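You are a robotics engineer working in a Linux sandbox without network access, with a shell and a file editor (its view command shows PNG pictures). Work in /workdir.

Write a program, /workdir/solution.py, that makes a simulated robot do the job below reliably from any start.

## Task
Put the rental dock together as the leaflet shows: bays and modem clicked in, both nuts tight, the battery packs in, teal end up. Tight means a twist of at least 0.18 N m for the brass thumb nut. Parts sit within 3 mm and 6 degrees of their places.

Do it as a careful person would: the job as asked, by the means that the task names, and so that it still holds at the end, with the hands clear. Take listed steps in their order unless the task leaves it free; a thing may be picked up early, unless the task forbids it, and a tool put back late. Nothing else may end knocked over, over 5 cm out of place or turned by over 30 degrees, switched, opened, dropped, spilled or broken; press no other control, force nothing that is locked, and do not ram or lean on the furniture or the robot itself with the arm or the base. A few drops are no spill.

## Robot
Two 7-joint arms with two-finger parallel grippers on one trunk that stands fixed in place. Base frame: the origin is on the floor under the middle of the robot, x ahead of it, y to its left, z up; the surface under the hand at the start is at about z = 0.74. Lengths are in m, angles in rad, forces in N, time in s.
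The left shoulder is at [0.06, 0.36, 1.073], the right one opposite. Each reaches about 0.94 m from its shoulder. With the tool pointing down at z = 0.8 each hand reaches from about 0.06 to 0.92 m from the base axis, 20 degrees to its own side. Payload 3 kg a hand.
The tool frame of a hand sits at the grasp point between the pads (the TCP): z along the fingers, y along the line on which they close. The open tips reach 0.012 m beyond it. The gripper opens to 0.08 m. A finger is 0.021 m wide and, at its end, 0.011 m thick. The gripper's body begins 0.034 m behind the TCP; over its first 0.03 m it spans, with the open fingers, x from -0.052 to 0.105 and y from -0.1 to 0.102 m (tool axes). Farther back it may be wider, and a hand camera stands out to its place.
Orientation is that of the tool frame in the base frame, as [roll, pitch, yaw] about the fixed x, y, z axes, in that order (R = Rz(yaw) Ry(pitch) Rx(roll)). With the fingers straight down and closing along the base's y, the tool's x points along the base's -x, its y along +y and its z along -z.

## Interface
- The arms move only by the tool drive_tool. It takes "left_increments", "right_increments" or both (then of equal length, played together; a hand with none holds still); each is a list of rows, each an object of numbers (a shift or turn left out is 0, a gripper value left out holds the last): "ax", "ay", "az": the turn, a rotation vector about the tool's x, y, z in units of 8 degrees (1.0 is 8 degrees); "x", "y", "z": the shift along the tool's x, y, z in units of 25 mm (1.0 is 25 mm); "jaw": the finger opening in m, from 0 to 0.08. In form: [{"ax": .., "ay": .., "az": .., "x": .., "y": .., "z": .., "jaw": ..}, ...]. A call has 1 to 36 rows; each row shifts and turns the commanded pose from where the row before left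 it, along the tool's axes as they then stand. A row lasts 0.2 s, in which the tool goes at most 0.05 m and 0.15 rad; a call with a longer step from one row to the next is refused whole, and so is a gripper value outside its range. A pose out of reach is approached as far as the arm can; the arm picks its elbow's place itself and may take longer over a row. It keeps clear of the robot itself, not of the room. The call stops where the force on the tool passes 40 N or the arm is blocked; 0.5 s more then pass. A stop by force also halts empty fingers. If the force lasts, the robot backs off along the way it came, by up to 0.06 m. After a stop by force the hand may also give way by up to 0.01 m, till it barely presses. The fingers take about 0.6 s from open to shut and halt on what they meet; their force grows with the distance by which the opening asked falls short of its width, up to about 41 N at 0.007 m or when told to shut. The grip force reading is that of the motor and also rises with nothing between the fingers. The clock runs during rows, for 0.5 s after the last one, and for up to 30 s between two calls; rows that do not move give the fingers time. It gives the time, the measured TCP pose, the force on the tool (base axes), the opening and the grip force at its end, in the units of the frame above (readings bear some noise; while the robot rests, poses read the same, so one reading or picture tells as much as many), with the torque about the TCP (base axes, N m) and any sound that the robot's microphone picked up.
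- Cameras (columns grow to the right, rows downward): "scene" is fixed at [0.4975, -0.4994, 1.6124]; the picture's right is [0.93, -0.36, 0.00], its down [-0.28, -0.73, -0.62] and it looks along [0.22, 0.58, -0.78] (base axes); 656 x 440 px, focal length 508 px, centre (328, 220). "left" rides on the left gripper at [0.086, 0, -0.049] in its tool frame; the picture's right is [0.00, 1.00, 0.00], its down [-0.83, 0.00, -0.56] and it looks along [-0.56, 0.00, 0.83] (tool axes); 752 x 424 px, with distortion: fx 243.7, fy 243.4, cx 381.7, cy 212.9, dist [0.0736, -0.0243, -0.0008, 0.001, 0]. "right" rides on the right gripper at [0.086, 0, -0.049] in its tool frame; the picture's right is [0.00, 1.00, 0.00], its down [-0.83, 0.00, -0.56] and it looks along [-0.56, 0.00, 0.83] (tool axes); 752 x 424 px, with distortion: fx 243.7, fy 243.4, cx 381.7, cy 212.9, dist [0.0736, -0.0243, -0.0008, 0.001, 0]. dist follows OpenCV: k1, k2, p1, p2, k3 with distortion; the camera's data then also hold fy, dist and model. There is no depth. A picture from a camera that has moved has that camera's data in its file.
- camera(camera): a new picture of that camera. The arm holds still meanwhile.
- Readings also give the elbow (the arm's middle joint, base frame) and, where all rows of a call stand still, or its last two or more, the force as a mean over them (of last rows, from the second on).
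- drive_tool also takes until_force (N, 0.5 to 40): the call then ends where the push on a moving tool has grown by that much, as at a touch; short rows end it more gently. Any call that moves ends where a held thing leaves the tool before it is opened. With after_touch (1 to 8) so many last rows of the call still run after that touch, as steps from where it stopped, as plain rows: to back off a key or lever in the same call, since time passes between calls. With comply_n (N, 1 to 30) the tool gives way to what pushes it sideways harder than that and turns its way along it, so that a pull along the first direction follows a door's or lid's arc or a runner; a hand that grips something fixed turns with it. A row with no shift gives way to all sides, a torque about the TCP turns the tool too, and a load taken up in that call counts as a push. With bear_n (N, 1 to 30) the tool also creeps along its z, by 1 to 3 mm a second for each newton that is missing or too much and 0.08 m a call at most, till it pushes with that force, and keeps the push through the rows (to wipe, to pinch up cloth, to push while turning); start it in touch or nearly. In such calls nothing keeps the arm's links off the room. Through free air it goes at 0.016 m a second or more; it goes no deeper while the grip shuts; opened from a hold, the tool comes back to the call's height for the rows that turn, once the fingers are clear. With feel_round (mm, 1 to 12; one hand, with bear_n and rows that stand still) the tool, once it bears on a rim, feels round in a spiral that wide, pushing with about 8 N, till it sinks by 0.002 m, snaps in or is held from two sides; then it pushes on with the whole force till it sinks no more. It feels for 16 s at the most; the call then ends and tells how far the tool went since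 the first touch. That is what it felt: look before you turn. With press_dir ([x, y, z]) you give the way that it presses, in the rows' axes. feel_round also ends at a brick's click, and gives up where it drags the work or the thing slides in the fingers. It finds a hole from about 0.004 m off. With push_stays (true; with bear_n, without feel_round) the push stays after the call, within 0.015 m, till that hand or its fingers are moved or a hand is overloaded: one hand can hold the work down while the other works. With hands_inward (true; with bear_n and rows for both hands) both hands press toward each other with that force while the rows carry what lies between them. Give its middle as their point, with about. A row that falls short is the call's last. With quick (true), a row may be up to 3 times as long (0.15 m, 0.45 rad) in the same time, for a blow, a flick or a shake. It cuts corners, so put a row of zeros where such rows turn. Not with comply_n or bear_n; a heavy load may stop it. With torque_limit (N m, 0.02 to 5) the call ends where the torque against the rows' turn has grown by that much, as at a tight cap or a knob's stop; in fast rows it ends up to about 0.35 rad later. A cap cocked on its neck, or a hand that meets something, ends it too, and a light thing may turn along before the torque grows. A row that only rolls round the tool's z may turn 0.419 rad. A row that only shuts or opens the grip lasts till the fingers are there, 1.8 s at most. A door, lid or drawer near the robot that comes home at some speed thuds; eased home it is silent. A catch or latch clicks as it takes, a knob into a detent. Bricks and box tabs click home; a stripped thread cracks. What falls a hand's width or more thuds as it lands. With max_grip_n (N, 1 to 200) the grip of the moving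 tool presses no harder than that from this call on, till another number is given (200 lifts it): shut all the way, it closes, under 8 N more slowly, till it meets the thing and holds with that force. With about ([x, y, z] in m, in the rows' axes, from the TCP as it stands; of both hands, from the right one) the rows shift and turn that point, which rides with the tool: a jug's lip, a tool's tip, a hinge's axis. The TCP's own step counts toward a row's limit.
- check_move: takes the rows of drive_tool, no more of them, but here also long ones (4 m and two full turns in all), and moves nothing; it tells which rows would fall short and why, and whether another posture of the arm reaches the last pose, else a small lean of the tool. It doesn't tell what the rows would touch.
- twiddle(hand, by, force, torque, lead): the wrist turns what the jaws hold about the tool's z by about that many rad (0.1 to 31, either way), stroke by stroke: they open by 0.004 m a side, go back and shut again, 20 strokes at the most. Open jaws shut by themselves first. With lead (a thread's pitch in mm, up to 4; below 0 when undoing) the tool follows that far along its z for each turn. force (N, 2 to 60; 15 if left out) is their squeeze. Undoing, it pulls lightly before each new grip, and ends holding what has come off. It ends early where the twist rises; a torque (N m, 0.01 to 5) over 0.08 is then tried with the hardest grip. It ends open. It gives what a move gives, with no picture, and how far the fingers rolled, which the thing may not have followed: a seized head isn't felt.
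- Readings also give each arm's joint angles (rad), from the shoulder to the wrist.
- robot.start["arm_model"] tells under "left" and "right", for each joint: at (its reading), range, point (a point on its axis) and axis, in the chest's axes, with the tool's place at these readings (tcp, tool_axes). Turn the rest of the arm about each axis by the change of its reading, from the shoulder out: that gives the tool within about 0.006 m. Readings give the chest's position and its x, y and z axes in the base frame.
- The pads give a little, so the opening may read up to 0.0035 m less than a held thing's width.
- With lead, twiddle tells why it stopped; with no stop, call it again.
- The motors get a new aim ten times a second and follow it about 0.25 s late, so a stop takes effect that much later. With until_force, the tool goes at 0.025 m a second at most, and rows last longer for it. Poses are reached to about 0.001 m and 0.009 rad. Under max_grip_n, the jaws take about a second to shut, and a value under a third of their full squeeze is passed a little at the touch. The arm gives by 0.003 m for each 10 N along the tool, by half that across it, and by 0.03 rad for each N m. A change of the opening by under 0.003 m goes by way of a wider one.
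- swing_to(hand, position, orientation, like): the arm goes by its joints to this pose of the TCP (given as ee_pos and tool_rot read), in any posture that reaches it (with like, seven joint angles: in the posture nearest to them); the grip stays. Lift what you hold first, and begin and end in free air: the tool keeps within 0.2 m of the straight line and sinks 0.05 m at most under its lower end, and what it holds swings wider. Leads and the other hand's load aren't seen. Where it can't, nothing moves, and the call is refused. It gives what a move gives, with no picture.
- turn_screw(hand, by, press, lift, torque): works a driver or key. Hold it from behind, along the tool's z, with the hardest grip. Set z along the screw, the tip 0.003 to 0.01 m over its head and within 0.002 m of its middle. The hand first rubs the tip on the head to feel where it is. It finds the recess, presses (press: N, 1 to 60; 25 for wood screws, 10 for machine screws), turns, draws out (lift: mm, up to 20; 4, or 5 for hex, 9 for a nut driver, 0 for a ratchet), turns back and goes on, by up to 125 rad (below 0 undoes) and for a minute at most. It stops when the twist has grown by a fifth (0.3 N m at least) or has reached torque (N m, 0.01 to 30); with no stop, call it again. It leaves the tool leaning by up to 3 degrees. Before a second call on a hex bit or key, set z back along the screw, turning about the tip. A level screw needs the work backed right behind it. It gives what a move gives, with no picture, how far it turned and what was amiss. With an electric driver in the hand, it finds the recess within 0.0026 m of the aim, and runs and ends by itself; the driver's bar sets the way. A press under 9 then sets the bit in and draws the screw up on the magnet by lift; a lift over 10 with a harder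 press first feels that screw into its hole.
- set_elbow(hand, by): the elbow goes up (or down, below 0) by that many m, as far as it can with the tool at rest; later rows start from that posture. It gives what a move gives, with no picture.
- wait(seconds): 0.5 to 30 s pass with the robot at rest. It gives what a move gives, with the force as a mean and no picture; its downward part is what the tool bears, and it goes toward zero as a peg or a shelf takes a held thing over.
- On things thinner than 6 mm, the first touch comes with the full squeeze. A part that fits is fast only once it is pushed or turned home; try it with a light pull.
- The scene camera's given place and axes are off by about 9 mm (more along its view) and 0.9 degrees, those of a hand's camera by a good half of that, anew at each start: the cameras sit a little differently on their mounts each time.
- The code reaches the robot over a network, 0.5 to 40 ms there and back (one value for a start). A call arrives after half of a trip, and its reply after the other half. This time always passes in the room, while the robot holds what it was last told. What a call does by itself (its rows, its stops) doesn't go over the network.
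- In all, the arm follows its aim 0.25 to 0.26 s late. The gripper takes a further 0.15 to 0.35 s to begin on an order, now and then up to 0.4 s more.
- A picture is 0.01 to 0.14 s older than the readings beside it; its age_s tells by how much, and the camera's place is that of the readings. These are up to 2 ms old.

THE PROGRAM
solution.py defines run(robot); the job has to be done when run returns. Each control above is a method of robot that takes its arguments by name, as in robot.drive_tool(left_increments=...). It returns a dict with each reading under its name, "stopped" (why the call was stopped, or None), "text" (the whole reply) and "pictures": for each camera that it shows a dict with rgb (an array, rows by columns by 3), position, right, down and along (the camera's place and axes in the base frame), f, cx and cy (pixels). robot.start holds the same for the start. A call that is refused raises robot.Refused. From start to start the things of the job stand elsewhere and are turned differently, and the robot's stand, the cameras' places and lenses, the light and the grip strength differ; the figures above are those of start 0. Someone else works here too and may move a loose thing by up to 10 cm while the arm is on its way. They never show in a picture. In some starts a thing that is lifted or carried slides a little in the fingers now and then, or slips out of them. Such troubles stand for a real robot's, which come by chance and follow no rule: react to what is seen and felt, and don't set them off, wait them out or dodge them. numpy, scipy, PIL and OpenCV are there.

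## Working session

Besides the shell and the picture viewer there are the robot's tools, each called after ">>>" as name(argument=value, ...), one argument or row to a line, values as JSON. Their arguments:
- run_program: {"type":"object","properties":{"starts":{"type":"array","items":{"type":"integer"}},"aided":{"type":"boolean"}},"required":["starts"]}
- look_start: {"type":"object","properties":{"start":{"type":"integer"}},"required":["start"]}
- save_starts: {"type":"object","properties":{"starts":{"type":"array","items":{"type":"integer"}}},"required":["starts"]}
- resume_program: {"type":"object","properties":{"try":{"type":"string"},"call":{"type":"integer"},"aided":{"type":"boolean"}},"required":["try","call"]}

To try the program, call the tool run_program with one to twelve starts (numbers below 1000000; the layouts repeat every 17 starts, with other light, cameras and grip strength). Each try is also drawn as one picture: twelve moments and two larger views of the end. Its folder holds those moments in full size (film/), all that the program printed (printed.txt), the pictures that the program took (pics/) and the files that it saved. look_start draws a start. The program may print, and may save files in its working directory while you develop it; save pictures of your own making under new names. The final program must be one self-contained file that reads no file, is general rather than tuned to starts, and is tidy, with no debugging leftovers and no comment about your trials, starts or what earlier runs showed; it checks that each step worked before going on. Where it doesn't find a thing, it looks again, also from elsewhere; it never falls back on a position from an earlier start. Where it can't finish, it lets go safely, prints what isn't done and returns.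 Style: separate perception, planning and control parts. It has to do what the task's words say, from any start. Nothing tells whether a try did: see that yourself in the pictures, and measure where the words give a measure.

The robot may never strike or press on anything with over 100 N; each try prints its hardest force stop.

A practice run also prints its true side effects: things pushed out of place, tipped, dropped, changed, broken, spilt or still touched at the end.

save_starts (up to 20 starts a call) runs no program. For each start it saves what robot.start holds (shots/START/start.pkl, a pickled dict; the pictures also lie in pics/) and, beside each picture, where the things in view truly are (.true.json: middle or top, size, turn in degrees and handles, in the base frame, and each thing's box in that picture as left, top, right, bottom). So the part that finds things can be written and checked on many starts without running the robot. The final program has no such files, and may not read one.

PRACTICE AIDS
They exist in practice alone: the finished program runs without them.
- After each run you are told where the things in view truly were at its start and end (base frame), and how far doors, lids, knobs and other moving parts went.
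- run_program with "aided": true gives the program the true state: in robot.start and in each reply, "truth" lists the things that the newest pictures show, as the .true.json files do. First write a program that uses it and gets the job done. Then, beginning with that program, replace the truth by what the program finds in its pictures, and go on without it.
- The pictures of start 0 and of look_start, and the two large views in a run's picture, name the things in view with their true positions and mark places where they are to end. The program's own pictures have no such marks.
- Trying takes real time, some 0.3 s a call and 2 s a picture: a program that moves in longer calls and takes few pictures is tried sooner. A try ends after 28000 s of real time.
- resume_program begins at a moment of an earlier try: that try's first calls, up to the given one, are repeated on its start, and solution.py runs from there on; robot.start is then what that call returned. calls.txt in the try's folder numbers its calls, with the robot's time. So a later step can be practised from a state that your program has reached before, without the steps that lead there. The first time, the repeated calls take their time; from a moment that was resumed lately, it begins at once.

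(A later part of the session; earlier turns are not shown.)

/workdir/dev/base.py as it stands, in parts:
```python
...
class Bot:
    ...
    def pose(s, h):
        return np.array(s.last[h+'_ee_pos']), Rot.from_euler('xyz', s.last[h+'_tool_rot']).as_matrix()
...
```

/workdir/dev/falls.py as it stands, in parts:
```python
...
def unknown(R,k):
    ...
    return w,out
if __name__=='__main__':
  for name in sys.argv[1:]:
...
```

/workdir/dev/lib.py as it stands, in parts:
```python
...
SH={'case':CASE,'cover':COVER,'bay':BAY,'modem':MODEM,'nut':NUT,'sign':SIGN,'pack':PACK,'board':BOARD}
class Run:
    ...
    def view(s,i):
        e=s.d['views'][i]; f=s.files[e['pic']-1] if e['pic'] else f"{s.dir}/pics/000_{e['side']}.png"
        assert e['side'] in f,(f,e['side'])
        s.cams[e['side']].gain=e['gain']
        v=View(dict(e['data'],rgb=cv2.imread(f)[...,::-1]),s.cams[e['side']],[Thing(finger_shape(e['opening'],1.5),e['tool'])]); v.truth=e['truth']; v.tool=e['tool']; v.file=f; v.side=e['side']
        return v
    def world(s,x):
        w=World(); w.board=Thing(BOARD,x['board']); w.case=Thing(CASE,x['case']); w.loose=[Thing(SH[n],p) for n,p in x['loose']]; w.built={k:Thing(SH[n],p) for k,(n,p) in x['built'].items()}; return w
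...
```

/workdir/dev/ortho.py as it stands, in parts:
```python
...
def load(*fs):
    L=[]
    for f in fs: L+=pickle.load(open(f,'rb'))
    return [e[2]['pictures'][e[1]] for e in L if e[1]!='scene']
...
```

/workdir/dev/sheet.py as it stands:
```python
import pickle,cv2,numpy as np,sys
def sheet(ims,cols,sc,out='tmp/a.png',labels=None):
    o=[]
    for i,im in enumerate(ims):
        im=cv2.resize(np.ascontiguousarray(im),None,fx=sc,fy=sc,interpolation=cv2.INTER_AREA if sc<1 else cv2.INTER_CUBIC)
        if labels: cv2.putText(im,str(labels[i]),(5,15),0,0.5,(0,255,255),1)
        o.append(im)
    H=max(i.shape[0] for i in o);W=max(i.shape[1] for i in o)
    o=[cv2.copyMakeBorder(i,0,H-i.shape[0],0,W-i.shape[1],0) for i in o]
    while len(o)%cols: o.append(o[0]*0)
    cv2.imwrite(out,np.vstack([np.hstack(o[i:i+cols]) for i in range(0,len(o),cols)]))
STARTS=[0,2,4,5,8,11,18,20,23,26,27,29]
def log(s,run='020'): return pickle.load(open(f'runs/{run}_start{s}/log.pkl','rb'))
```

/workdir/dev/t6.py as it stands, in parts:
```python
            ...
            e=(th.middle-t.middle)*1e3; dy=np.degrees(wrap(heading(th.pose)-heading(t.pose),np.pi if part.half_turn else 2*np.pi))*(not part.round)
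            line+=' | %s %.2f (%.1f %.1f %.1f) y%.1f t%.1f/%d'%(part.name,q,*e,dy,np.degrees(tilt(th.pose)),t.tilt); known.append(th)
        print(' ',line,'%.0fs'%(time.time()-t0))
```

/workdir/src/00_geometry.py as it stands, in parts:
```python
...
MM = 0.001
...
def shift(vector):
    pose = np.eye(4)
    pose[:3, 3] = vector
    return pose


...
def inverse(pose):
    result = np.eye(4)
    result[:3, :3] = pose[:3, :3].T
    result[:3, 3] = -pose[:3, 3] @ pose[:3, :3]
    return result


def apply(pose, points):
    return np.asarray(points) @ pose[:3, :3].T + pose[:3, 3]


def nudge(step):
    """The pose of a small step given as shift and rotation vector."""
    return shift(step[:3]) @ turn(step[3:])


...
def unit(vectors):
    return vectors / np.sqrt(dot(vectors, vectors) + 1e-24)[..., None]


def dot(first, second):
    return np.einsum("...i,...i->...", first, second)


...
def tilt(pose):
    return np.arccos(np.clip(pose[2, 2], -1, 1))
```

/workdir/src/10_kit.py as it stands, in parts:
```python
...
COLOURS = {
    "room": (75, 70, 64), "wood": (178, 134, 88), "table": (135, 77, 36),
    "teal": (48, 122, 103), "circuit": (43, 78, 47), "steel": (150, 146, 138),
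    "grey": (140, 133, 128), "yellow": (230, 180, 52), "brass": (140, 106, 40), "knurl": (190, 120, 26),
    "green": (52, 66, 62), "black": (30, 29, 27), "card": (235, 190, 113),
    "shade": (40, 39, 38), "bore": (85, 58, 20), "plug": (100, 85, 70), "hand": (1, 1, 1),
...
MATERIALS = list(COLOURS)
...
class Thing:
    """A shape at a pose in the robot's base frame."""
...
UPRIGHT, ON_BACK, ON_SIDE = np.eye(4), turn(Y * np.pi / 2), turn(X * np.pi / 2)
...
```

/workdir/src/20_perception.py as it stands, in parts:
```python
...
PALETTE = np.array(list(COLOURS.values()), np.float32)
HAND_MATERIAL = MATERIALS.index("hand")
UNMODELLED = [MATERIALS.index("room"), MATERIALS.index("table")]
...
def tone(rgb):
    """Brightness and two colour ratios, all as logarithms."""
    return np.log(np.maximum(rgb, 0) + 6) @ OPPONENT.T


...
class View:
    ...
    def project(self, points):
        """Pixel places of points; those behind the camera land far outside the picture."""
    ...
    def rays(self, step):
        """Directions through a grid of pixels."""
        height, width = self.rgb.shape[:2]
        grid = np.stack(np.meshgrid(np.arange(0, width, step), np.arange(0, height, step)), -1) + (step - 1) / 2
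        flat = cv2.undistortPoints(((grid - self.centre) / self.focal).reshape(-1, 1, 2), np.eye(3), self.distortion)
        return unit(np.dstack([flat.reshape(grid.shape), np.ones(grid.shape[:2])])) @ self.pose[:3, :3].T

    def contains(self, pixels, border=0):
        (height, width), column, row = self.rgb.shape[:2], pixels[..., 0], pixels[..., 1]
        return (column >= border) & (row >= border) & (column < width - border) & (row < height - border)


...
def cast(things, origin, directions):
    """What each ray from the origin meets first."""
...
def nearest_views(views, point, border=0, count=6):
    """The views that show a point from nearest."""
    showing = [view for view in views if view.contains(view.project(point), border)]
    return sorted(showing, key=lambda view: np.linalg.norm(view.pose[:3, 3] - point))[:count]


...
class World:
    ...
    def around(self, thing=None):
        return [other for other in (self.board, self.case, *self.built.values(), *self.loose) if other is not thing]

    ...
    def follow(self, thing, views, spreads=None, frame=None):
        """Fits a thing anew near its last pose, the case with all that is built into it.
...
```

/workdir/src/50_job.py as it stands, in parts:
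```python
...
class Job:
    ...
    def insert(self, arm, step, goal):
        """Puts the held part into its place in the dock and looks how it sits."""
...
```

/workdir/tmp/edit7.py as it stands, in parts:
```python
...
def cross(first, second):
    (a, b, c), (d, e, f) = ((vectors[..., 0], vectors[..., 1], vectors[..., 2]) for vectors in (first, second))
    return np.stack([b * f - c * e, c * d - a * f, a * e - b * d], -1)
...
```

```bash
cd /workdir && cat > dev/see.py <<'E'
# see.py RUN:k:part ... : crops of a stock-taking's views round the true place of the unknown part
exec(open('dev/falls.py').read().replace("__name__=='__main__'","False"))
sc=float(os.environ.get('SC',2)); W,H=map(int,os.environ.get('WH','400,340').split(',')); ims=[];lab=[]; N=int(os.environ.get('N',3))
for a in sys.argv[1:]:
    name,k,part=a.split(':'); R=Run(name if '_' in name else '029_start'+name); k=int(k); w,out=unknown(R,k); x=[x for n,x in out if n==part][0]
    V=nearest_views(R.follow(k)[2],np.array(x['centre']),0,N)
    for v in (V*N)[:N]:
        im=cv2.resize((255*(np.clip(v.rgb,0,255)/255)**0.8).astype(np.uint8)[...,::-1],None,fx=sc,fy=sc,interpolation=cv2.INTER_CUBIC)
        c=v.project(np.array(x['centre']))*sc; ims.append(cv2.getRectSubPix(im,(W,H),(round(c[0])+.5,round(c[1])+.5))[::-1,::-1]); lab.append(a)
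sheet(ims,1600//W//N*N,1,labels=lab)
E
SC=2 WH=260,260 python dev/see.py 57:180:pack 57:148:pack 59:352:pack 61:21:bay 55:5:bay 58:50:cover; cp tmp/a.png tmp/b.png; SC=5 WH=260,220 python dev/see.py 57:86:nut 57:96:nut 61:61:modem 58:75:nut
```

```text
(no output)
```

View /workdir/tmp/b.png

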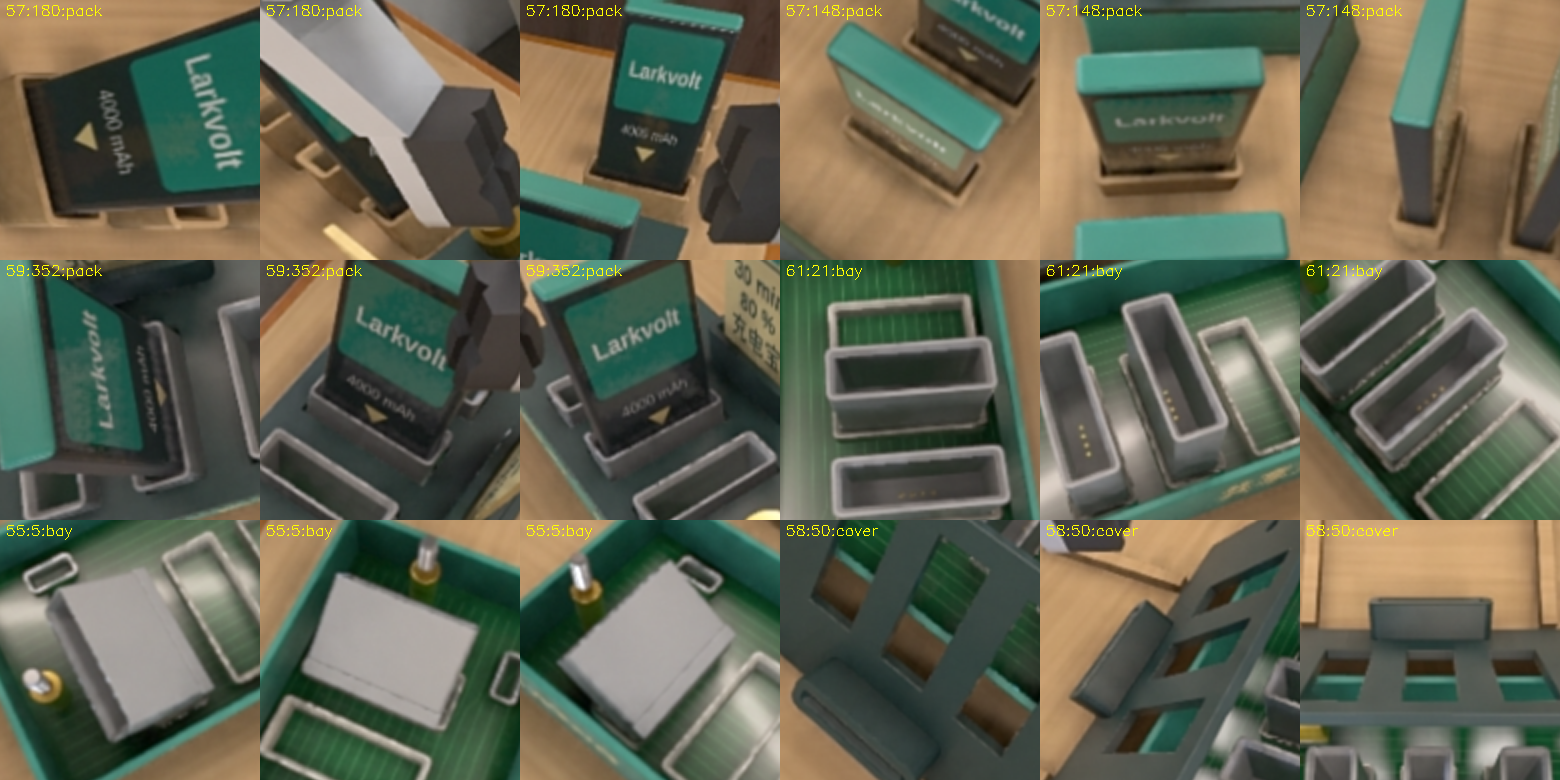

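View /workdir/tmp/a.png

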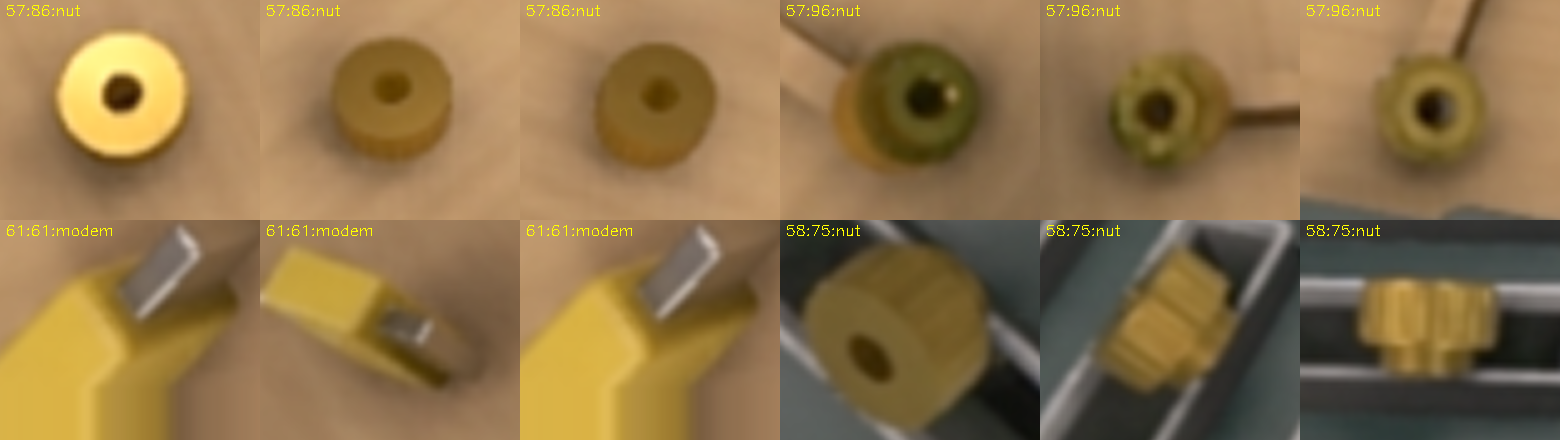

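```bash
cd /workdir && (V=5 python dev/s1.py 029_start57 86 96 148 180 197 & V=5 python dev/s1.py 029_start61 21 61 > tmp/o1; V=5 python dev/s1.py 029_start55 5 >> tmp/o1; V=5 python dev/s1.py 029_start58 50 133 >> tmp/o1; wait; cat tmp/o1) | cut -c1-260
```

```text
     nut flat 1s ['0.77 BAD [ 1. -3.  1.] t48/0']
029_start57 86 3 views 3s dropped [] missing [] new ['nut BAD [ 1. -3.  1.] t48/0']
     nut flat 1s ['0.78 BAD [ 1.  0. -5.] t0/136']
029_start57 96 3 views 1s dropped [] missing [] new ['nut BAD [ 1.  0. -5.] t0/136']
     pack flat 3s ['0.41 BAD [-125.  248.    2.] t4/0', '0.37 BAD [-131.  155.   17.] t175/0', '0.33 BAD [-123.  250.  -30.] t100/0', '0.31 BAD [ 35. 154.  -2.] t174/0', '0.31 BAD [ 15. 131.   1.] t172/0']
     pack tumbled 4s ['0.45 BAD [ 25. 155.  31.] t125/0', '0.39 BAD [ 11. 165.  13.] t142/0', '0.36 BAD [ 12. 162.  14.] t148/0', '0.30 BAD [  4. -96. -11.] t139/0', '0.29 BAD [  3. 168.  26.] t130/0']
029_start57 148 3 views 8s dropped [] missing [] new ['pack BAD [ 25. 155.  31.] t125/0']
     pack flat 6s ['0.56 BAD [ 0. -6. 10.]', '0.53 BAD [-0. -2.  1.]', '0.50 BAD [-3. 22.  5.] t16/0', '0.38 BAD [-24.  22. -23.] t172/0', '0.32 BAD [-16. -79. -21.] t90/0']
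     pack tumbled 6s ['0.71 BAD [-0. -5. 18.]', '0.71 BAD [-0. -5. 28.]', '0.63 BAD [-1. -2. 25.] t3/0', '0.50 BAD [ 2. -8. 37.] t35/0', '0.49 BAD [ 36.  18. -30.] t128/0']
029_start57 180 3 views 12s dropped [] missing [] new ['pack BAD [-0. -5. 18.]', 'pack BAD [-3. 22.  5.] t16/0']
     pack flat 3s ['0.36 BAD [ -9. -24. -22.] t174/0', '0.33 BAD [-128.   79.  -49.] t91/0', '0.31 BAD [-26.  -2.   5.] t167/98', '0.30 BAD [-181.  273.  -48.] t87/98', '0.25 BAD [ -0.  10. -27.] t164/0']
     pack tumbled 3s ['0.71 BAD [-90. 232.  -4.] t123/98', '0.63 BAD [-72. 247. -10.] t121/98', '0.60 BAD [-90. 224.   6.] t118/98', '0.50 BAD [-79. 237.  -5.] t114/98', '0.49 BAD [-100.  236.    2.] t118/98']
029_start57 197 3 views 7s dropped [] missing ['pack'] new []
     bay flat 4s ['0.52 BAD [ -8.  -6. -19.] t169/1', '0.46 BAD [ 7. -4. -9.] t97/1', '0.36 BAD [-133. -184.  -27.] t175/1', '0.28 BAD [ 20.   9. -20.] t164/1', '0.27 BAD [ 31.  14. -19.] t174/1']
     bay tumbled 5s ['0.51 BAD [-10.  11.  -9.] t91/1', '0.40 BAD [-2.  5.  4.] t113/1', '0.39 BAD [-1.  2.  3.] t180/1', '0.32 BAD [10.  5. -5.] t84/1', '0.29 BAD [ 9. 12. -5.] t98/1']
029_start61 21 3 views 12s dropped [] missing ['bay'] new []
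     modem flat 1s ['0.71 BAD [-5.  7.  1.] t90/90', '0.67 BAD [-3. 12. -5.] t46/90', '0.46 BAD [-5. -3.  1.] t90/90']
029_start61 61 3 views 1s dropped [] missing [] new ['modem BAD [-5.  7.  1.] t90/90']
     bay flat 3s ['0.59 BAD [ 1. 18. -4.] t152/58', '0.43 BAD [ 307. -139.   -8.] t180/58', '0.39 BAD [ 20. -12. -12.] t177/58', '0.38 BAD [-12.  -5. -14.] t85/58', '0.29 BAD [-6. -8. -3.] t175/58']
     bay tumbled 5s ['0.83 ok t59/58', '0.67 BAD [-0. -1.  3.] t66/58']
029_start55 5 3 views 9s dropped [] missing [] new ['bay ok t59/58']
     cover flat 2s ['0.19 BAD [-10. -88. -28.] t0/42']
     cover tumbled 3s []
029_start58 50 3 views 5s dropped [] missing ['cover'] new []
     pack flat 3s ['0.37 BAD [  5. -50. -20.] t175/0', '0.29 BAD [   5. -126.  -36.] t90/0', '0.24 BAD [  31. -126.  -36.] t90/0', '0.24 BAD [  46. -126.  -36.] t90/0', '0.17 BAD [ -26. -126.   -7.]']
     pack tumbled 6s ['0.51 BAD [-14. -46.  17.] t132/0', '0.46 BAD [ -6. -54.  16.] t145/0', '0.46 BAD [ 344. -129.  -29.] t105/0', '0.45 BAD [  5. -44.  55.] t43/0', '0.43 BAD [ 320. -116.  -11.] t69/0']
029_start58 133 3 views 9s dropped [] missing ['pack'] new []
```

```bash
cd /workdir && python dev/brief.py 029_start61 | cut -c1-150 | head -42; echo;  python dev/brief.py 029_start58 | cut -c1-150 | sed -n 4,60p
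```

```text
85 94 nut (0.902 0.206 0.758) 0.67 err(1.9 -0.5 2.1) y0 tilt71.4/0
103 146 INJECT drop at row 2 of 21 travel (0.567 0.275 0.814)
105 153 TROUBLE in lower the bay slipped out of the fingers
179 251 INJECT drop at row 0 of 1 hover (0.636 0.059 0.822)
181 255 TROUBLE in lower the bay slipped out of the fingers
196 272 stock#21 3 views 8s missing ['bay']
226 310 bay (0.635 0.059 0.793) 0.86 err(-0.5 -0.7 -0.1) y-0 tilt0.6/1
281 379 INJECT drop at row 7 of 18 travel (0.818 0.364 0.817)
283 386 TROUBLE in lower the bay slipped out of the fingers
298 402 bay (0.767 0.223 0.760) 0.77 err(-0.3 -0.2 0.4) y32 tilt90.0/90
299 402 plan left bay RELAY to (0.750 0.275 0.760) t90 from (0.767 0.223 0.760) t90 w50 o58 lean 0.1/0.1 yaw -1.1/-3.1 cost 1.00 13s
317 436 follow#40 bay held ok 0.57/96 d (1.2 -2.5 -2.7) (-0.0 0.0 2.3) err(1.2 -2.6 -2.1) y10 tilt89.8/90
333 456 plan left bay RELAY to (0.570 0.239 0.749) t0 from (0.750 0.300 0.760) t90 w70 o78 lean 0.7/0.9 yaw 1.6/0.0 cost 0.50 15s
416 586 INJECT drop at row 2 of 12 travel (0.608 0.272 0.803)
418 591 TROUBLE in lower the modem slipped out of the fingers
433 614 modem (0.586 0.307 0.764) 0.61 err(-4.5 7.4 0.7) y9 tilt90.0/90
434 614 plan left modem RELAY to (0.570 0.379 0.749) t0 from (0.586 0.307 0.764) t90 w14 o22 lean 0.8/0.8 yaw -1.1/0.8 cost 0.10 20s
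438 630 follow#62 modem ok 0.66/58 d (-1.2 0.3 -0.0) (-0.0 5.6 -0.0) err(-5.7 7.7 0.7) y14 tilt90.0/90
442 636 follow#63 modem ok 0.66/110 d (0.4 0.1 -0.0) (0.0 -3.0 -0.0) err(-5.3 7.8 0.7) y11 tilt90.0/90
449 646 follow#64 modem held ok 0.61/28 d (-0.9 1.5 6.7) (-4.7 0.0 -0.0) err(-5.7 9.9 7.6) y-57 tilt85.7/90
452 653 follow#65 modem held ok 0.64/28 d (-0.1 -0.1 0.5) (0.0 0.0 -0.0) err(-5.8 -5.8 -10.0) y1 tilt0.2/175
455 656 follow#66 modem held ok 0.64/28 d (0.3 0.3 -0.2) (-0.1 -0.0 0.0) err(-5.7 -5.2 -9.9) y0 tilt0.2/175
469 674 follow#67 modem ok 0.50/94 d (-0.1 3.6 -0.0) (0.0 0.0 -0.2) err(-2.3 3.1 1.2) y-0 tilt0.0/180
475 681 follow#68 modem LOST 0.30/204 d (0.0 0.0 0.0) (0.0 0.0 0.0) err(-2.3 3.1 1.2) y-0 tilt0.0/180
475 681 TROUBLE in approach something has changed round the modem
490 700 modem (0.572 0.380 0.764) 0.71 err(-0.0 -0.4 1.2) y1 tilt180.0/180
491 700 plan left modem RELAY to (0.579 0.369 0.756) t90 from (0.572 0.380 0.764) t180 w30 o38 lean 0.7/0.8 yaw -0.8/-2.4 cost 1.20 17s
526 751 plan left modem RELAY to (0.570 0.379 0.749) t0 from (0.590 0.379 0.756) t90 w30 o38 lean 0.8/0.8 yaw 0.8/-0.0 cost 0.50 19s
619 888 INJECT drop at row 0 of 1 hover (0.650 0.061 0.858)
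621 892 TROUBLE in lower the cover slipped out of the fingers
636 909 follow#95 case ok 0.50/4294 d (-0.1 0.4 0.0) (-0.0 -0.0 -0.1) err(0.0 -0.1 0.2) y-0 tilt0.1/0
636 909 cover (0.650 0.058 0.804) 0.44 err(-0.2 -1.7 -3.0) y-0 tilt0.0/0
642 923 follow#97 cover ok 0.64/237 d (-1.9 3.4 0.0) (0.0 0.0 0.1) err(-2.0 1.6 -3.0) y-0 tilt0.0/0
645 928 follow#98 cover ok 0.47/418 d (-0.8 -0.6 -0.0) (0.0 0.0 -0.0) err(-2.8 1.0 -3.0) y-0 tilt0.0/0
693 991 INJECT drop at row 0 of 1 hover (0.635 0.155 0.853)
695 994 TROUBLE in lower the nut slipped out of the fingers
711 1013 nut (0.637 0.156 0.813) 0.44 err(1.5 0.9 0.9) y0 tilt15.9/0
733 1043 TROUBLE in pick the nut does not come up with the hand as it should
755 1072 follow#117 nut ok 0.47/112 d (0.2 0.6 1.6) (-3.3 -3.9 0.0) err(2.0 0.1 3.7) y0 tilt67.6/0
762 1080 follow#118 nut LOST 0.37/208 d (0.0 0.0 0.0) (0.0 0.0 0.0) err(2.0 0.1 3.7) y0 tilt67.6/0
762 1080 TROUBLE in approach something has changed round the nut
777 1104 nut (0.901 0.204 0.758) 0.70 err(1.3 -1.5 2.0) y0 tilt61.4/0

213 287 TROUBLE in lower the bay slipped out of the fingers
228 305 bay (0.742 0.111 0.797) 0.95 err(1.1 -1.0 -0.0) y-49 tilt72.8/72
314 433 INJECT drop at row 6 of 9 travel (0.820 0.060 0.812)
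316 438 TROUBLE in lower the cover slipped out of the fingers
331 455 stock#50 3 views 5s missing ['cover']
363 492 cover (0.727 0.058 0.802) 0.83 err(0.3 -0.7 0.7) y-0 tilt42.1/42
428 594 FEEL [-0.0004, 0.0006, -0.0099]
450 623 INJECT drop at row 13 of 17 travel (0.651 0.419 0.797)
452 628 TROUBLE in lower the nut slipped out of the fingers
469 652 nut (0.637 0.055 0.815) 0.74 err(0.2 -0.7 0.8) y0 tilt46.1/46
498 690 FEEL [-0.001, 0.0, -0.0102]
526 731 INJECT drop at row 0 of 1 hover (0.701 0.059 0.901)
528 735 TROUBLE in lower the sign slipped out of the fingers
544 758 sign (0.702 0.059 0.855) 0.89 err(0.1 -1.1 0.3) y-0 tilt2.4/3
561 785 follow#94 pack held ok 0.66/107 d (0.1 -0.2 -8.5) (0.0 0.1 0.0) err(0.3 -0.6 -7.8) y-0 tilt0.0/0
561 785 INJECT drop at row 1 of 12 travel (0.625 -0.122 0.841)
563 790 TROUBLE in lower the pack slipped out of the fingers
576 803 pack (0.626 -0.123 0.808) 0.73 err(0.5 -3.6 0.3) y2 tilt3.1/0
581 815 follow#97 pack ok 0.92/117 d (-3.0 4.6 1.8) (4.4 2.4 -2.4) err(-2.4 1.0 2.2) y-1 tilt2.2/0
593 830 follow#99 pack held LOST 0.14/109 d (0.0 0.0 0.0) (0.0 0.0 0.0) err(0.1 1.1 -0.4) y0 tilt1.7/1
597 839 TROUBLE in pick the pack does not come up with the hand as it should
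637 895 follow#105 pack held ok 0.66/99 d (-8.9 0.1 3.4) (0.0 -3.2 -0.0) err(-8.3 0.7 3.7) y-0 tilt3.2/1
640 898 follow#107 pack held ok 0.69/100 d (-0.5 0.3 0.4) (-0.0 0.1 -0.0) err(-9.0 0.8 3.7) y-0 tilt0.3/3
646 904 FEEL [0.0001, -0.0005, -0.0006]
647 921 FEEL [-0.0037, -0.0028, 0.0004]
650 940 follow#109 pack held ok 0.71/101 d (0.4 0.0 0.4) (-0.0 0.3 -0.0) err(-9.2 1.8 3.5) y0 tilt0.4/4
655 944 follow#111 pack held ok 0.61/101 d (0.2 0.0 0.2) (-0.0 0.2 -0.0) err(-9.5 0.9 3.9) y-0 tilt0.1/3
661 949 FEEL [-0.0004, 0.0003, -0.0006]
662 966 FEEL [-0.0027, -0.0004, -0.0004]
665 985 follow#113 pack held ok 0.55/107 d (1.6 -0.1 -0.4) (0.0 1.2 0.0) err(-8.4 1.0 3.5) y0 tilt1.4/4
669 989 follow#115 pack held ok 0.65/108 d (-0.1 0.4 0.1) (-0.0 -0.3 -0.1) err(-8.4 1.0 3.4) y-0 tilt0.5/3
675 994 FEEL [0.0003, 0.0, -0.0005]
676 1012 FEEL [-0.0023, 0.0032, -0.0001]
677 1030 TROUBLE in lower the pack does not go into its place
682 1039 follow#117 pack held ok 0.72/103 d (-8.6 0.1 -2.5) (0.0 3.9 0.0) err(0.2 -1.6 0.7) y-0 tilt3.6/4
761 1151 TROUBLE in pick the pack slipped out of the fingers
779 1175 stock#133 3 views 8s missing ['pack']
810 1219 stock#135 10 views 13s missing ['pack']
838 1269 stock#137 16 views 22s missing ['pack']
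864 1327 FEEL [-0.0011, 0.0018, -0.0005]
904 1393 pack (0.626 -0.171 0.824) 0.50 err(1.2 4.0 16.2) y-2 tilt19.0/0
910 1411 follow#149 pack ok 0.83/187 d (-0.4 -5.3 -13.2) (15.1 -2.2 2.6) err(0.9 -1.3 3.0) y1 tilt3.8/0
910 1411 TROUBLE in approach the pack has moved
929 1437 follow#152 pack ok 0.90/186 d (-0.2 2.8 -4.0) (5.0 0.3 -0.5) err(0.7 1.5 -1.0) y0 tilt1.3/0
939 1450 INJECT drop at row 5 of 11 travel (0.626 -0.173 0.852)
941 1455 TROUBLE in lower the pack slipped out of the fingers
955 1474 pack (0.646 -0.122 0.784) 0.62 err(-0.1 -1.6 0.8) y-29 tilt90.0/90
961 1494 follow#157 pack ok 0.47/222 d (-0.2 -3.9 0.0) (-0.0 0.1 -0.0) err(-0.3 -5.5 0.8) y-29 tilt90.0/90
965 1499 follow#158 pack ok 0.49/444 d (-0.1 4.5 -0.0) (0.0 0.1 0.0) err(-0.4 -1.0 0.8) y-29 tilt90.0/90
973 1512 follow#159 pack held ok 0.50/206 d (0.2 0.2 -0.4) (-1.1 0.1 0.0) err(-0.1 -1.8 -0.1) y86 tilt88.9/90
997 1553 end real 2653
```

```bash
cd /workdir && cat > dev/col.py <<'E'
exec(open('dev/lib.py').read())
D={}
for s in range(54,62):
    R=Run('029_start%d'%s); F=R.d['follows']
    for k,c in enumerate(F[:150]):
        if 'stock' not in c or k+1>=len(F) or len(c['views'])>3 and k: continue
        w=R.world(F[k+1]['world'])
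        for i in c['views'][::2 if k==0 else 1]:
            v=R.view(i); rays=v.rays(3); sc=w.around()+v.fingers; h=cast(sc,v.pose[:3,3],rays.reshape(-1,3))
            lab=(h.owner*100+h.material).reshape(rays.shape[:2]).astype(np.float32); pure=(cv2.erode(lab,np.ones((2,2)))==cv2.dilate(lab,np.ones((2,2)))).ravel()
            t=tone(v.rgb[1::3,1::3]); t=cv2.resize(t,rays.shape[1::-1],interpolation=cv2.INTER_NEAREST).reshape(-1,3) if t.shape[:2]!=rays.shape[:2] else t.reshape(-1,3)
            cs=abs(dot(h.normal,rays.reshape(-1,3)))
            for o,th in enumerate(sc):
                if not hasattr(th.shape,'name') and o: continue
                if o>1 and not any(np.linalg.norm(th.middle-x['centre'])<0.003 and abs(np.degrees(tilt(th.pose))-x['tilt'])<8 for x in v.truth): continue
                for m in set(th.shape.materials):
                    sel=pure&(h.owner==o)&(h.material==m)&(h.distance<0.45)
                    if sel.any(): D.setdefault((getattr(th.shape,'name','board'),MATERIALS[m]),[]).append(np.c_[t[sel],cs[sel],h.normal[sel,2]][::max(1,sel.sum()//300)])
D={k:np.vstack(v) for k,v in D.items()}; pickle.dump(D,open('tmp/col.pkl','wb'))
for k,a in sorted(D.items()):
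    q=np.percentile(a[:,:3],[5,16,50,84,95],axis=0); p=tone(np.array(COLOURS[k[1]],np.float32))
    print('%-16s %6d'%(' '.join(k),len(a)),*[(q[:,i]-p[i]).round(2) for i in range(3)])
E
python dev/col.py; python - <<'E'
import pickle,numpy as np,cv2,sys
sys.path.insert(0,'/workdir/dev'); from sheet import sheet
D=pickle.load(open('/workdir/tmp/col.pkl','rb')); ims=[];lab=[]
for k,a in sorted(D.items()):
    if len(a)<300 or k[0]=='sign' and k[1]!='card': continue
    h1=np.histogram2d(a[:,2],a[:,1],60,[[-.4,1.1],[-1.2,1.8]])[0]; h2=np.histogram2d(a[:,0],a[:,1],[30,60],[[2,4.3],[-1.2,1.8]])[0]
    im=np.vstack([(255*(h/h.max())**0.35)[::-1] for h in (h1,h2)]).astype(np.uint8); im[60]=128; im[:,24]=np.maximum(im[:,24],50)
    ims.append(cv2.cvtColor(cv2.resize(im,(170,250),interpolation=cv2.INTER_NEAREST),cv2.COLOR_GRAY2BGR)); lab.append(' '.join(k))
sheet(ims,9,1,labels=lab)
E
```

```text
bay grey          82932 [-1.05 -0.74 -0.24  0.    0.12] [-0.09 -0.06 -0.01  0.09  0.12] [-0.02 -0.01  0.    0.04  0.08]
bay shade         50618 [-0.6  -0.38 -0.06  0.24  0.37] [-0.07 -0.02  0.03  0.06  0.09] [-0.02 -0.01  0.03  0.13  0.23]
board table       82622 [-0.28 -0.18 -0.06  0.07  0.49] [-0.73 -0.17  0.07  0.23  0.38] [-0.08 -0.05  0.02  0.09  0.16]
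board wood        72747 [-0.37 -0.19 -0.04  0.03  0.07] [-0.03 -0.02  0.    0.03  0.05] [-0.01 -0.01 -0.    0.01  0.01]
case brass         4220 [-1.2  -1.07 -0.84 -0.43 -0.03] [-0.69 -0.47 -0.18  0.02  0.16] [-0.02  0.13  0.42  0.61  0.69]
case circuit      45927 [-0.72 -0.46 -0.05  0.45  0.74] [-0.34 -0.13  0.05  0.13  0.15] [-0.38 -0.32 -0.09  0.15  0.32]
case steel        14924 [-1.32 -1.05 -0.58 -0.07  0.13] [-0.15 -0.05  0.03  0.07  0.12] [-0.03 -0.01  0.05  0.24  0.41]
case teal         66601 [-0.89 -0.67 -0.37 -0.07  0.11] [-0.14 -0.08  0.11  0.42  0.63] [-0.29 -0.19 -0.04  0.08  0.13]
cover black         904 [-1.14 -0.85 -0.36 -0.02  0.13] [-0.25 -0.19 -0.08  0.17  0.38] [0.01 0.04 0.1  0.16 0.21]
cover green       77327 [-0.5  -0.21 -0.03  0.11  0.21] [-0.02  0.01  0.06  0.13  0.24] [-0.08 -0.06 -0.02  0.01  0.03]
modem plug           40 [-0.44 -0.4  -0.06  0.51  0.66] [-0.22 -0.14  0.24  0.31  0.34] [-0.02 -0.01  0.04  0.08  0.12]
modem yellow       6247 [-0.59 -0.37 -0.04  0.06  0.13] [-0.55 -0.27 -0.06  0.06  0.18] [-0.2  -0.13 -0.03  0.02  0.05]
nut bore            719 [-0.88 -0.68 -0.33  0.62  0.96] [-0.83 -0.78 -0.02  0.6   0.78] [-0.25 -0.24  0.01  0.25  0.36]
nut brass         10595 [-0.45 -0.33 -0.09  0.34  0.68] [-0.62 -0.18 -0.01  0.08  0.16] [-0.18 -0.06 -0.01  0.01  0.03]
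nut knurl          2259 [-0.93 -0.78 -0.41 -0.29 -0.21] [-0.77 -0.54 -0.12  0.06  0.15] [-0.21 -0.14 -0.04  0.03  0.07]
pack black        58682 [-0.29 -0.14  0.09  0.34  0.54] [-0.37 -0.15  0.08  0.28  0.37] [-0.03 -0.01  0.01  0.1   0.25]
pack teal         76435 [-0.6  -0.47 -0.24  0.05  0.2 ] [-0.41 -0.34  0.03  0.29  0.45] [-0.31 -0.18 -0.01  0.2   0.24]
sign card         22535 [-0.81 -0.55 -0.24 -0.07  0.03] [-0.28 -0.2  -0.12 -0.05 -0.02] [-0.05 -0.04 -0.02  0.    0.03]
sign green           11 [-0.46 -0.4   0.12  0.28  0.5 ] [0.25 0.31 0.37 0.41 0.46] [-0.04 -0.02  0.01  0.03  0.03]
sign teal           747 [-0.49 -0.3  -0.09  0.1   0.22] [-0.13 -0.07  0.17  0.49  0.59] [-0.26 -0.2  -0.06 -0.    0.02]
```

View /workdir/tmp/a.png

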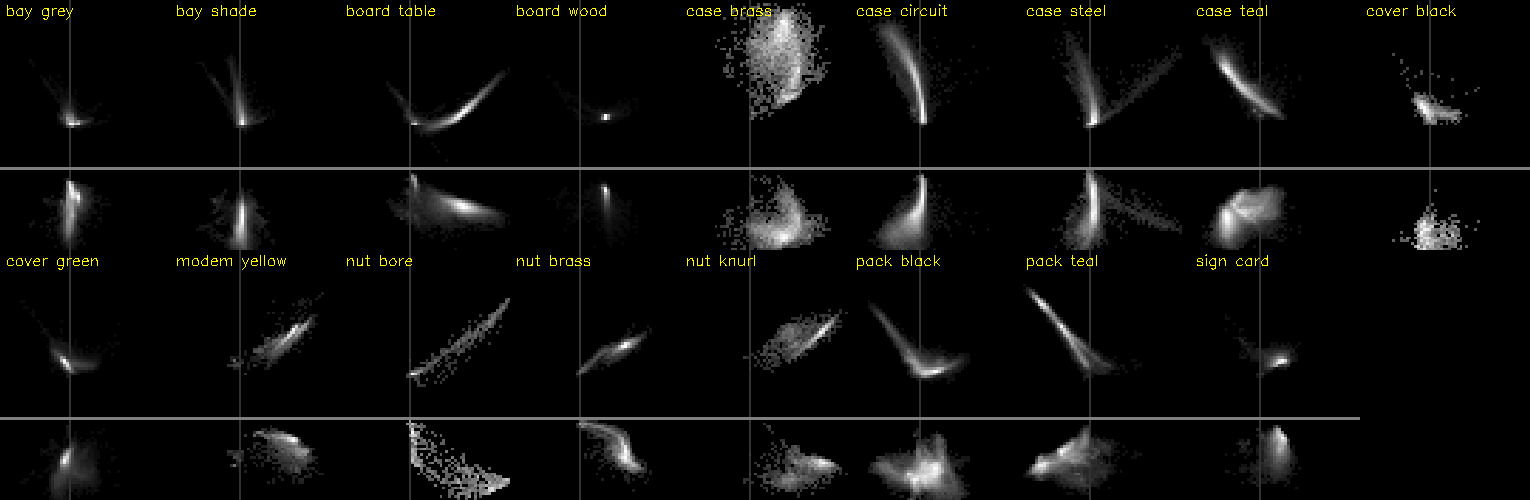

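```bash
cd /workdir && cp -r src tmp/src_v7 && cat > dev/reg.py <<'E'
from scipy.ndimage import gaussian_filter
TONE_LOW, TONE_STEP, TONE_BINS = np.array([1.6, -1.3, -0.4]), np.array([0.15, 0.05, 0.025]), (18, 64, 64)
MODE=os.environ.get('MODE','geo'); CLIP=float(os.environ.get('CLIP',2))

def colour_bins(rgb):
    return np.ravel_multi_index(np.moveaxis(((tone(rgb) - TONE_LOW) / TONE_STEP).astype(int), -1, 0), TONE_BINS, "clip")

def colour_shares(bins, blur):
    counts = np.bincount(bins, minlength=np.prod(TONE_BINS)).reshape(TONE_BINS).astype(np.float32)
    return gaussian_filter(counts, blur).ravel() / len(bins)

GLOSS={"black":0.02,"teal":0.04,"brass":0.1,"knurl":0.04,"steel":0.1,"circuit":0.04,"plug":0.1,"shade":0.015,"yellow":0.04,"green":0.01,"bore":0.03}
@lru_cache(None)
def usual_colours(material, count=40000):
    """How often a material shows each colour, in light and shade and with the sheen of what is round it."""
    random, light = np.random.default_rng(0), (PALETTE / 255) ** 2.2
    sheens = light[[MATERIALS.index(name) for name in ("steel", "steel", "wood", "teal")]]
    sheen = (sheens / sheens.mean(1, keepdims=True))[random.integers(4, size=count)]
    shade = np.exp(random.normal(0.15, 0.3, (count, 1)) - random.exponential(0.9, (count, 1)))
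    mixed = light[material] * shade + sheen * GLOSS.get(MATERIALS[material], 0.004) * (random.exponential(1, (count, 1)) ** 2 - 0.15)
    bins = colour_bins(255 * np.clip(mixed, 0, 1) ** (1 / 2.2))
    return 0.9 * colour_shares(bins, 1) + 0.1 * colour_shares(bins, (2, 4, 4)) + 0.003 / np.prod(TONE_BINS)

Aspects = namedtuple("Aspects", "direction points material area")

@lru_cache(None)
def aspects_of(part, count=500):
    """For directions all round a part: points spread evenly over what shows of it, and its area as seen."""
    ranks, radius, aspects = np.arange(400) + 0.5, np.linalg.norm(part.size) / 2, []
    heights = 1 - ranks / 200
    directions = np.c_[np.cos(2.39996 * ranks), np.sin(2.39996 * ranks), 0 * ranks] * np.sqrt(1 - heights ** 2)[:, None] + heights[:, None] * Z
    for direction in directions:
        first = unit(np.cross(direction, np.eye(3)[part.size.argmax()] + 1e-3))
        plane = np.array([first, np.cross(direction, first)])
        extent = abs(plane) @ part.size
        spots = (np.arange(4 * count)[:, None] * (0.7548777, 0.5698403) % 1 - 0.5) * extent @ plane
        eye, rays = part.middle + direction * 10, unit(spots - direction * 10)
        hits = cast([Thing(part, UPRIGHT)], eye, rays)
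        chosen = np.resize(np.flatnonzero(hits.owner == 0), count)
        aspects.append((direction, eye + rays[chosen] * hits.distance[chosen, None], hits.material[chosen], extent.prod() * (hits.owner == 0).mean()))
    return Aspects(*map(np.array, zip(*aspects)))

class Scenery:
    """For each pixel of some views: how far off the known things are, and how well they explain its colour."""
    STEP = 2
    def __init__(self, views, things):
        self.maps = {}
        for view in views:
            rays = view.rays(2 * self.STEP)
            hits = cast(things + view.fingers, view.pose[:3, 3], rays.reshape(-1, 3))
            size = (view.rgb.shape[1] // self.STEP, view.rgb.shape[0] // self.STEP)
            bins = colour_bins(cv2.resize(view.rgb, size, interpolation=cv2.INTER_AREA))
            material, depth = (cv2.resize(field.reshape(rays.shape[:2]).astype(np.float32), size, interpolation=cv2.INTER_NEAREST) for field in (hits.material, np.minimum(hits.distance, 2)))
            explained = np.zeros(bins.shape, np.float32)
            for kind in np.unique(material).astype(int):
                region = material == kind
                shares = colour_shares(bins[region], 0.7)
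                if kind not in UNMODELLED + [HAND_MATERIAL]:
                    shares = np.sqrt(shares * usual_colours(kind)) if MODE=='geo' else np.minimum(shares, 8*usual_colours(kind)) if MODE=='min' else shares
                explained = np.maximum(explained, shares[bins] * cv2.dilate(region.astype(np.uint8), np.ones((3, 3))))
            self.maps[view] = bins, explained, cv2.erode(depth, np.ones((3, 3))) + 6 * MM

class Evidence:
    """Scores many poses of a part at once by how much better it explains the pixels than the known things do."""
    def __init__(self, part, scenery):
        self.part, self.aspects, self.maps = part, aspects_of(part), {}
        self.kinds = np.unique(part.materials)
        self.layer = np.searchsorted(self.kinds, self.aspects.material)
        for view, (bins, explained, depth) in scenery.maps.items():
            odds = np.clip([np.log(usual_colours(kind)[bins] / (explained + 1e-9)) for kind in self.kinds], -CLIP, CLIP)
            self.maps[view] = odds.astype(np.float32), depth

    def _read(self, view, points, layer):
        odds, depth = self.maps[view]
        pixels, rays = view.project(points) + 0.5, points - view.pose[:3, 3]
        shows = view.contains(pixels)
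        column, row = np.moveaxis(np.where(shows[..., None], pixels / Scenery.STEP, 0).astype(int), -1, 0)
        shows &= dot(rays, rays) < depth[row, column] ** 2
        return odds[layer, row, column] * shows, shows

    def presence(self, points):
        readings = [self._read(view, points[..., None, :], np.arange(len(self.kinds))) for view in self.maps]
        return sum(odds.max(-1) for odds, _ in readings) / (sum(shows[..., 0] for _, shows in readings) + 0.5) / CLIP

    def views_of(self, pose):
        return nearest_views(self.maps, apply(pose, self.part.middle), -0.7 * max(self.part.size) / MM / 2)

    def score(self, poses, views, count=None):
        total, weight = np.zeros((2, len(poses)))
        rotations, places = poses[:, :3, :3], poses[:, None, :3, 3]
        for view in views:
            eyes = ((view.pose[:3, 3] - places) @ rotations)[:, 0] - self.part.middle
            aspect = (eyes @ self.aspects.direction.T).argmax(1)
            points = self.aspects.points[aspect, :count] @ rotations.transpose(0, 2, 1) + places
            odds, shows = self._read(view, points, self.layer[aspect, :count])
            area = self.aspects.area[aspect] / dot(eyes, eyes)
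            total, weight = total + odds.mean(1) * area, weight + shows.mean(1) * area
        return total/CLIP, weight

    def climb(self, pose, spread, rounds=6, count=120, points=120):
        random, views = np.random.default_rng(0), self.views_of(pose)
        frame = shift(apply(pose, self.part.middle))
        within, best = inverse(frame) @ pose, np.zeros(6)
        for scale in np.geomspace(1, 0.2, rounds):
            steps = best + random.normal(size=(count, 6)) * spread * scale
            steps[0] = best
            moves = np.tile(np.eye(4), (count, 1, 1))
            moves[:, :3, :3], moves[:, :3, 3] = Rotation.from_rotvec(steps[:, 3:]).as_matrix(), steps[:, :3]
            scores = self.score(frame @ moves @ within, views, points)[0]
            best = steps[np.argsort(-scores)[:5]].mean(0)
        return frame @ nudge(best) @ within, scores.max()
E
cat > dev/r1.py <<'E'
exec(open('dev/falls.py').read().replace("__name__=='__main__'","False")); exec(open('dev/reg.py').read())
ims=[];lab=[]; sc=float(os.environ.get('SC',1.5)); W,H=260,200
for a in sys.argv[1:]:
    name,k,part=a.split(':'); R=Run('029_start'+name); k=int(k); w,out=unknown(R,k); x=[x for n,x in out if n==part][-1]
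    V=nearest_views(R.follow(k)[2],np.array(x['centre']),0,3)[:2]; t0=time.time(); S=Scenery(V,w.around()); t1=time.time(); E=Evidence(SH[part],S); print(a,'%.1f %.1f'%(t1-t0,time.time()-t1))
    for v in V:
        o=E.maps[v][0]; m=o.max(0); im=np.dstack([np.clip(-m,0,2)*60,np.clip(o[-1],0,2)*127,np.clip(o[0],0,2)*127]).astype(np.uint8)
        im=cv2.resize(im,None,fx=2*sc,fy=2*sc,interpolation=cv2.INTER_NEAREST); c=v.project(np.array(x['centre']))*sc
        raw=cv2.resize(v.rgb.clip(0,255).astype(np.uint8)[...,::-1],None,fx=sc,fy=sc)
        for i in (raw,im): ims.append(cv2.getRectSubPix(i,(W,H),(round(c[0])+.5,round(c[1])+.5))[::-1,::-1]); lab.append(a)
sheet(ims,8,0.76,labels=lab)
E
python dev/r1.py 57:197:pack 57:148:pack 58:156:pack 61:21:bay 55:5:bay 58:50:cover 57:86:nut 57:96:nut 61:61:modem 60:122:sign 54:34:bay 59:121:pack
```

```text
57:197:pack 0.9 0.4
57:148:pack 0.2 0.0
58:156:pack 0.5 0.0
61:21:bay 0.3 0.6
55:5:bay 0.3 0.0
58:50:cover 0.2 0.8
57:86:nut 1.0 0.5
57:96:nut 0.1 0.0
61:61:modem 0.3 0.5
60:122:sign 0.6 0.6
54:34:bay 0.1 0.0
59:121:pack 0.2 0.0
```

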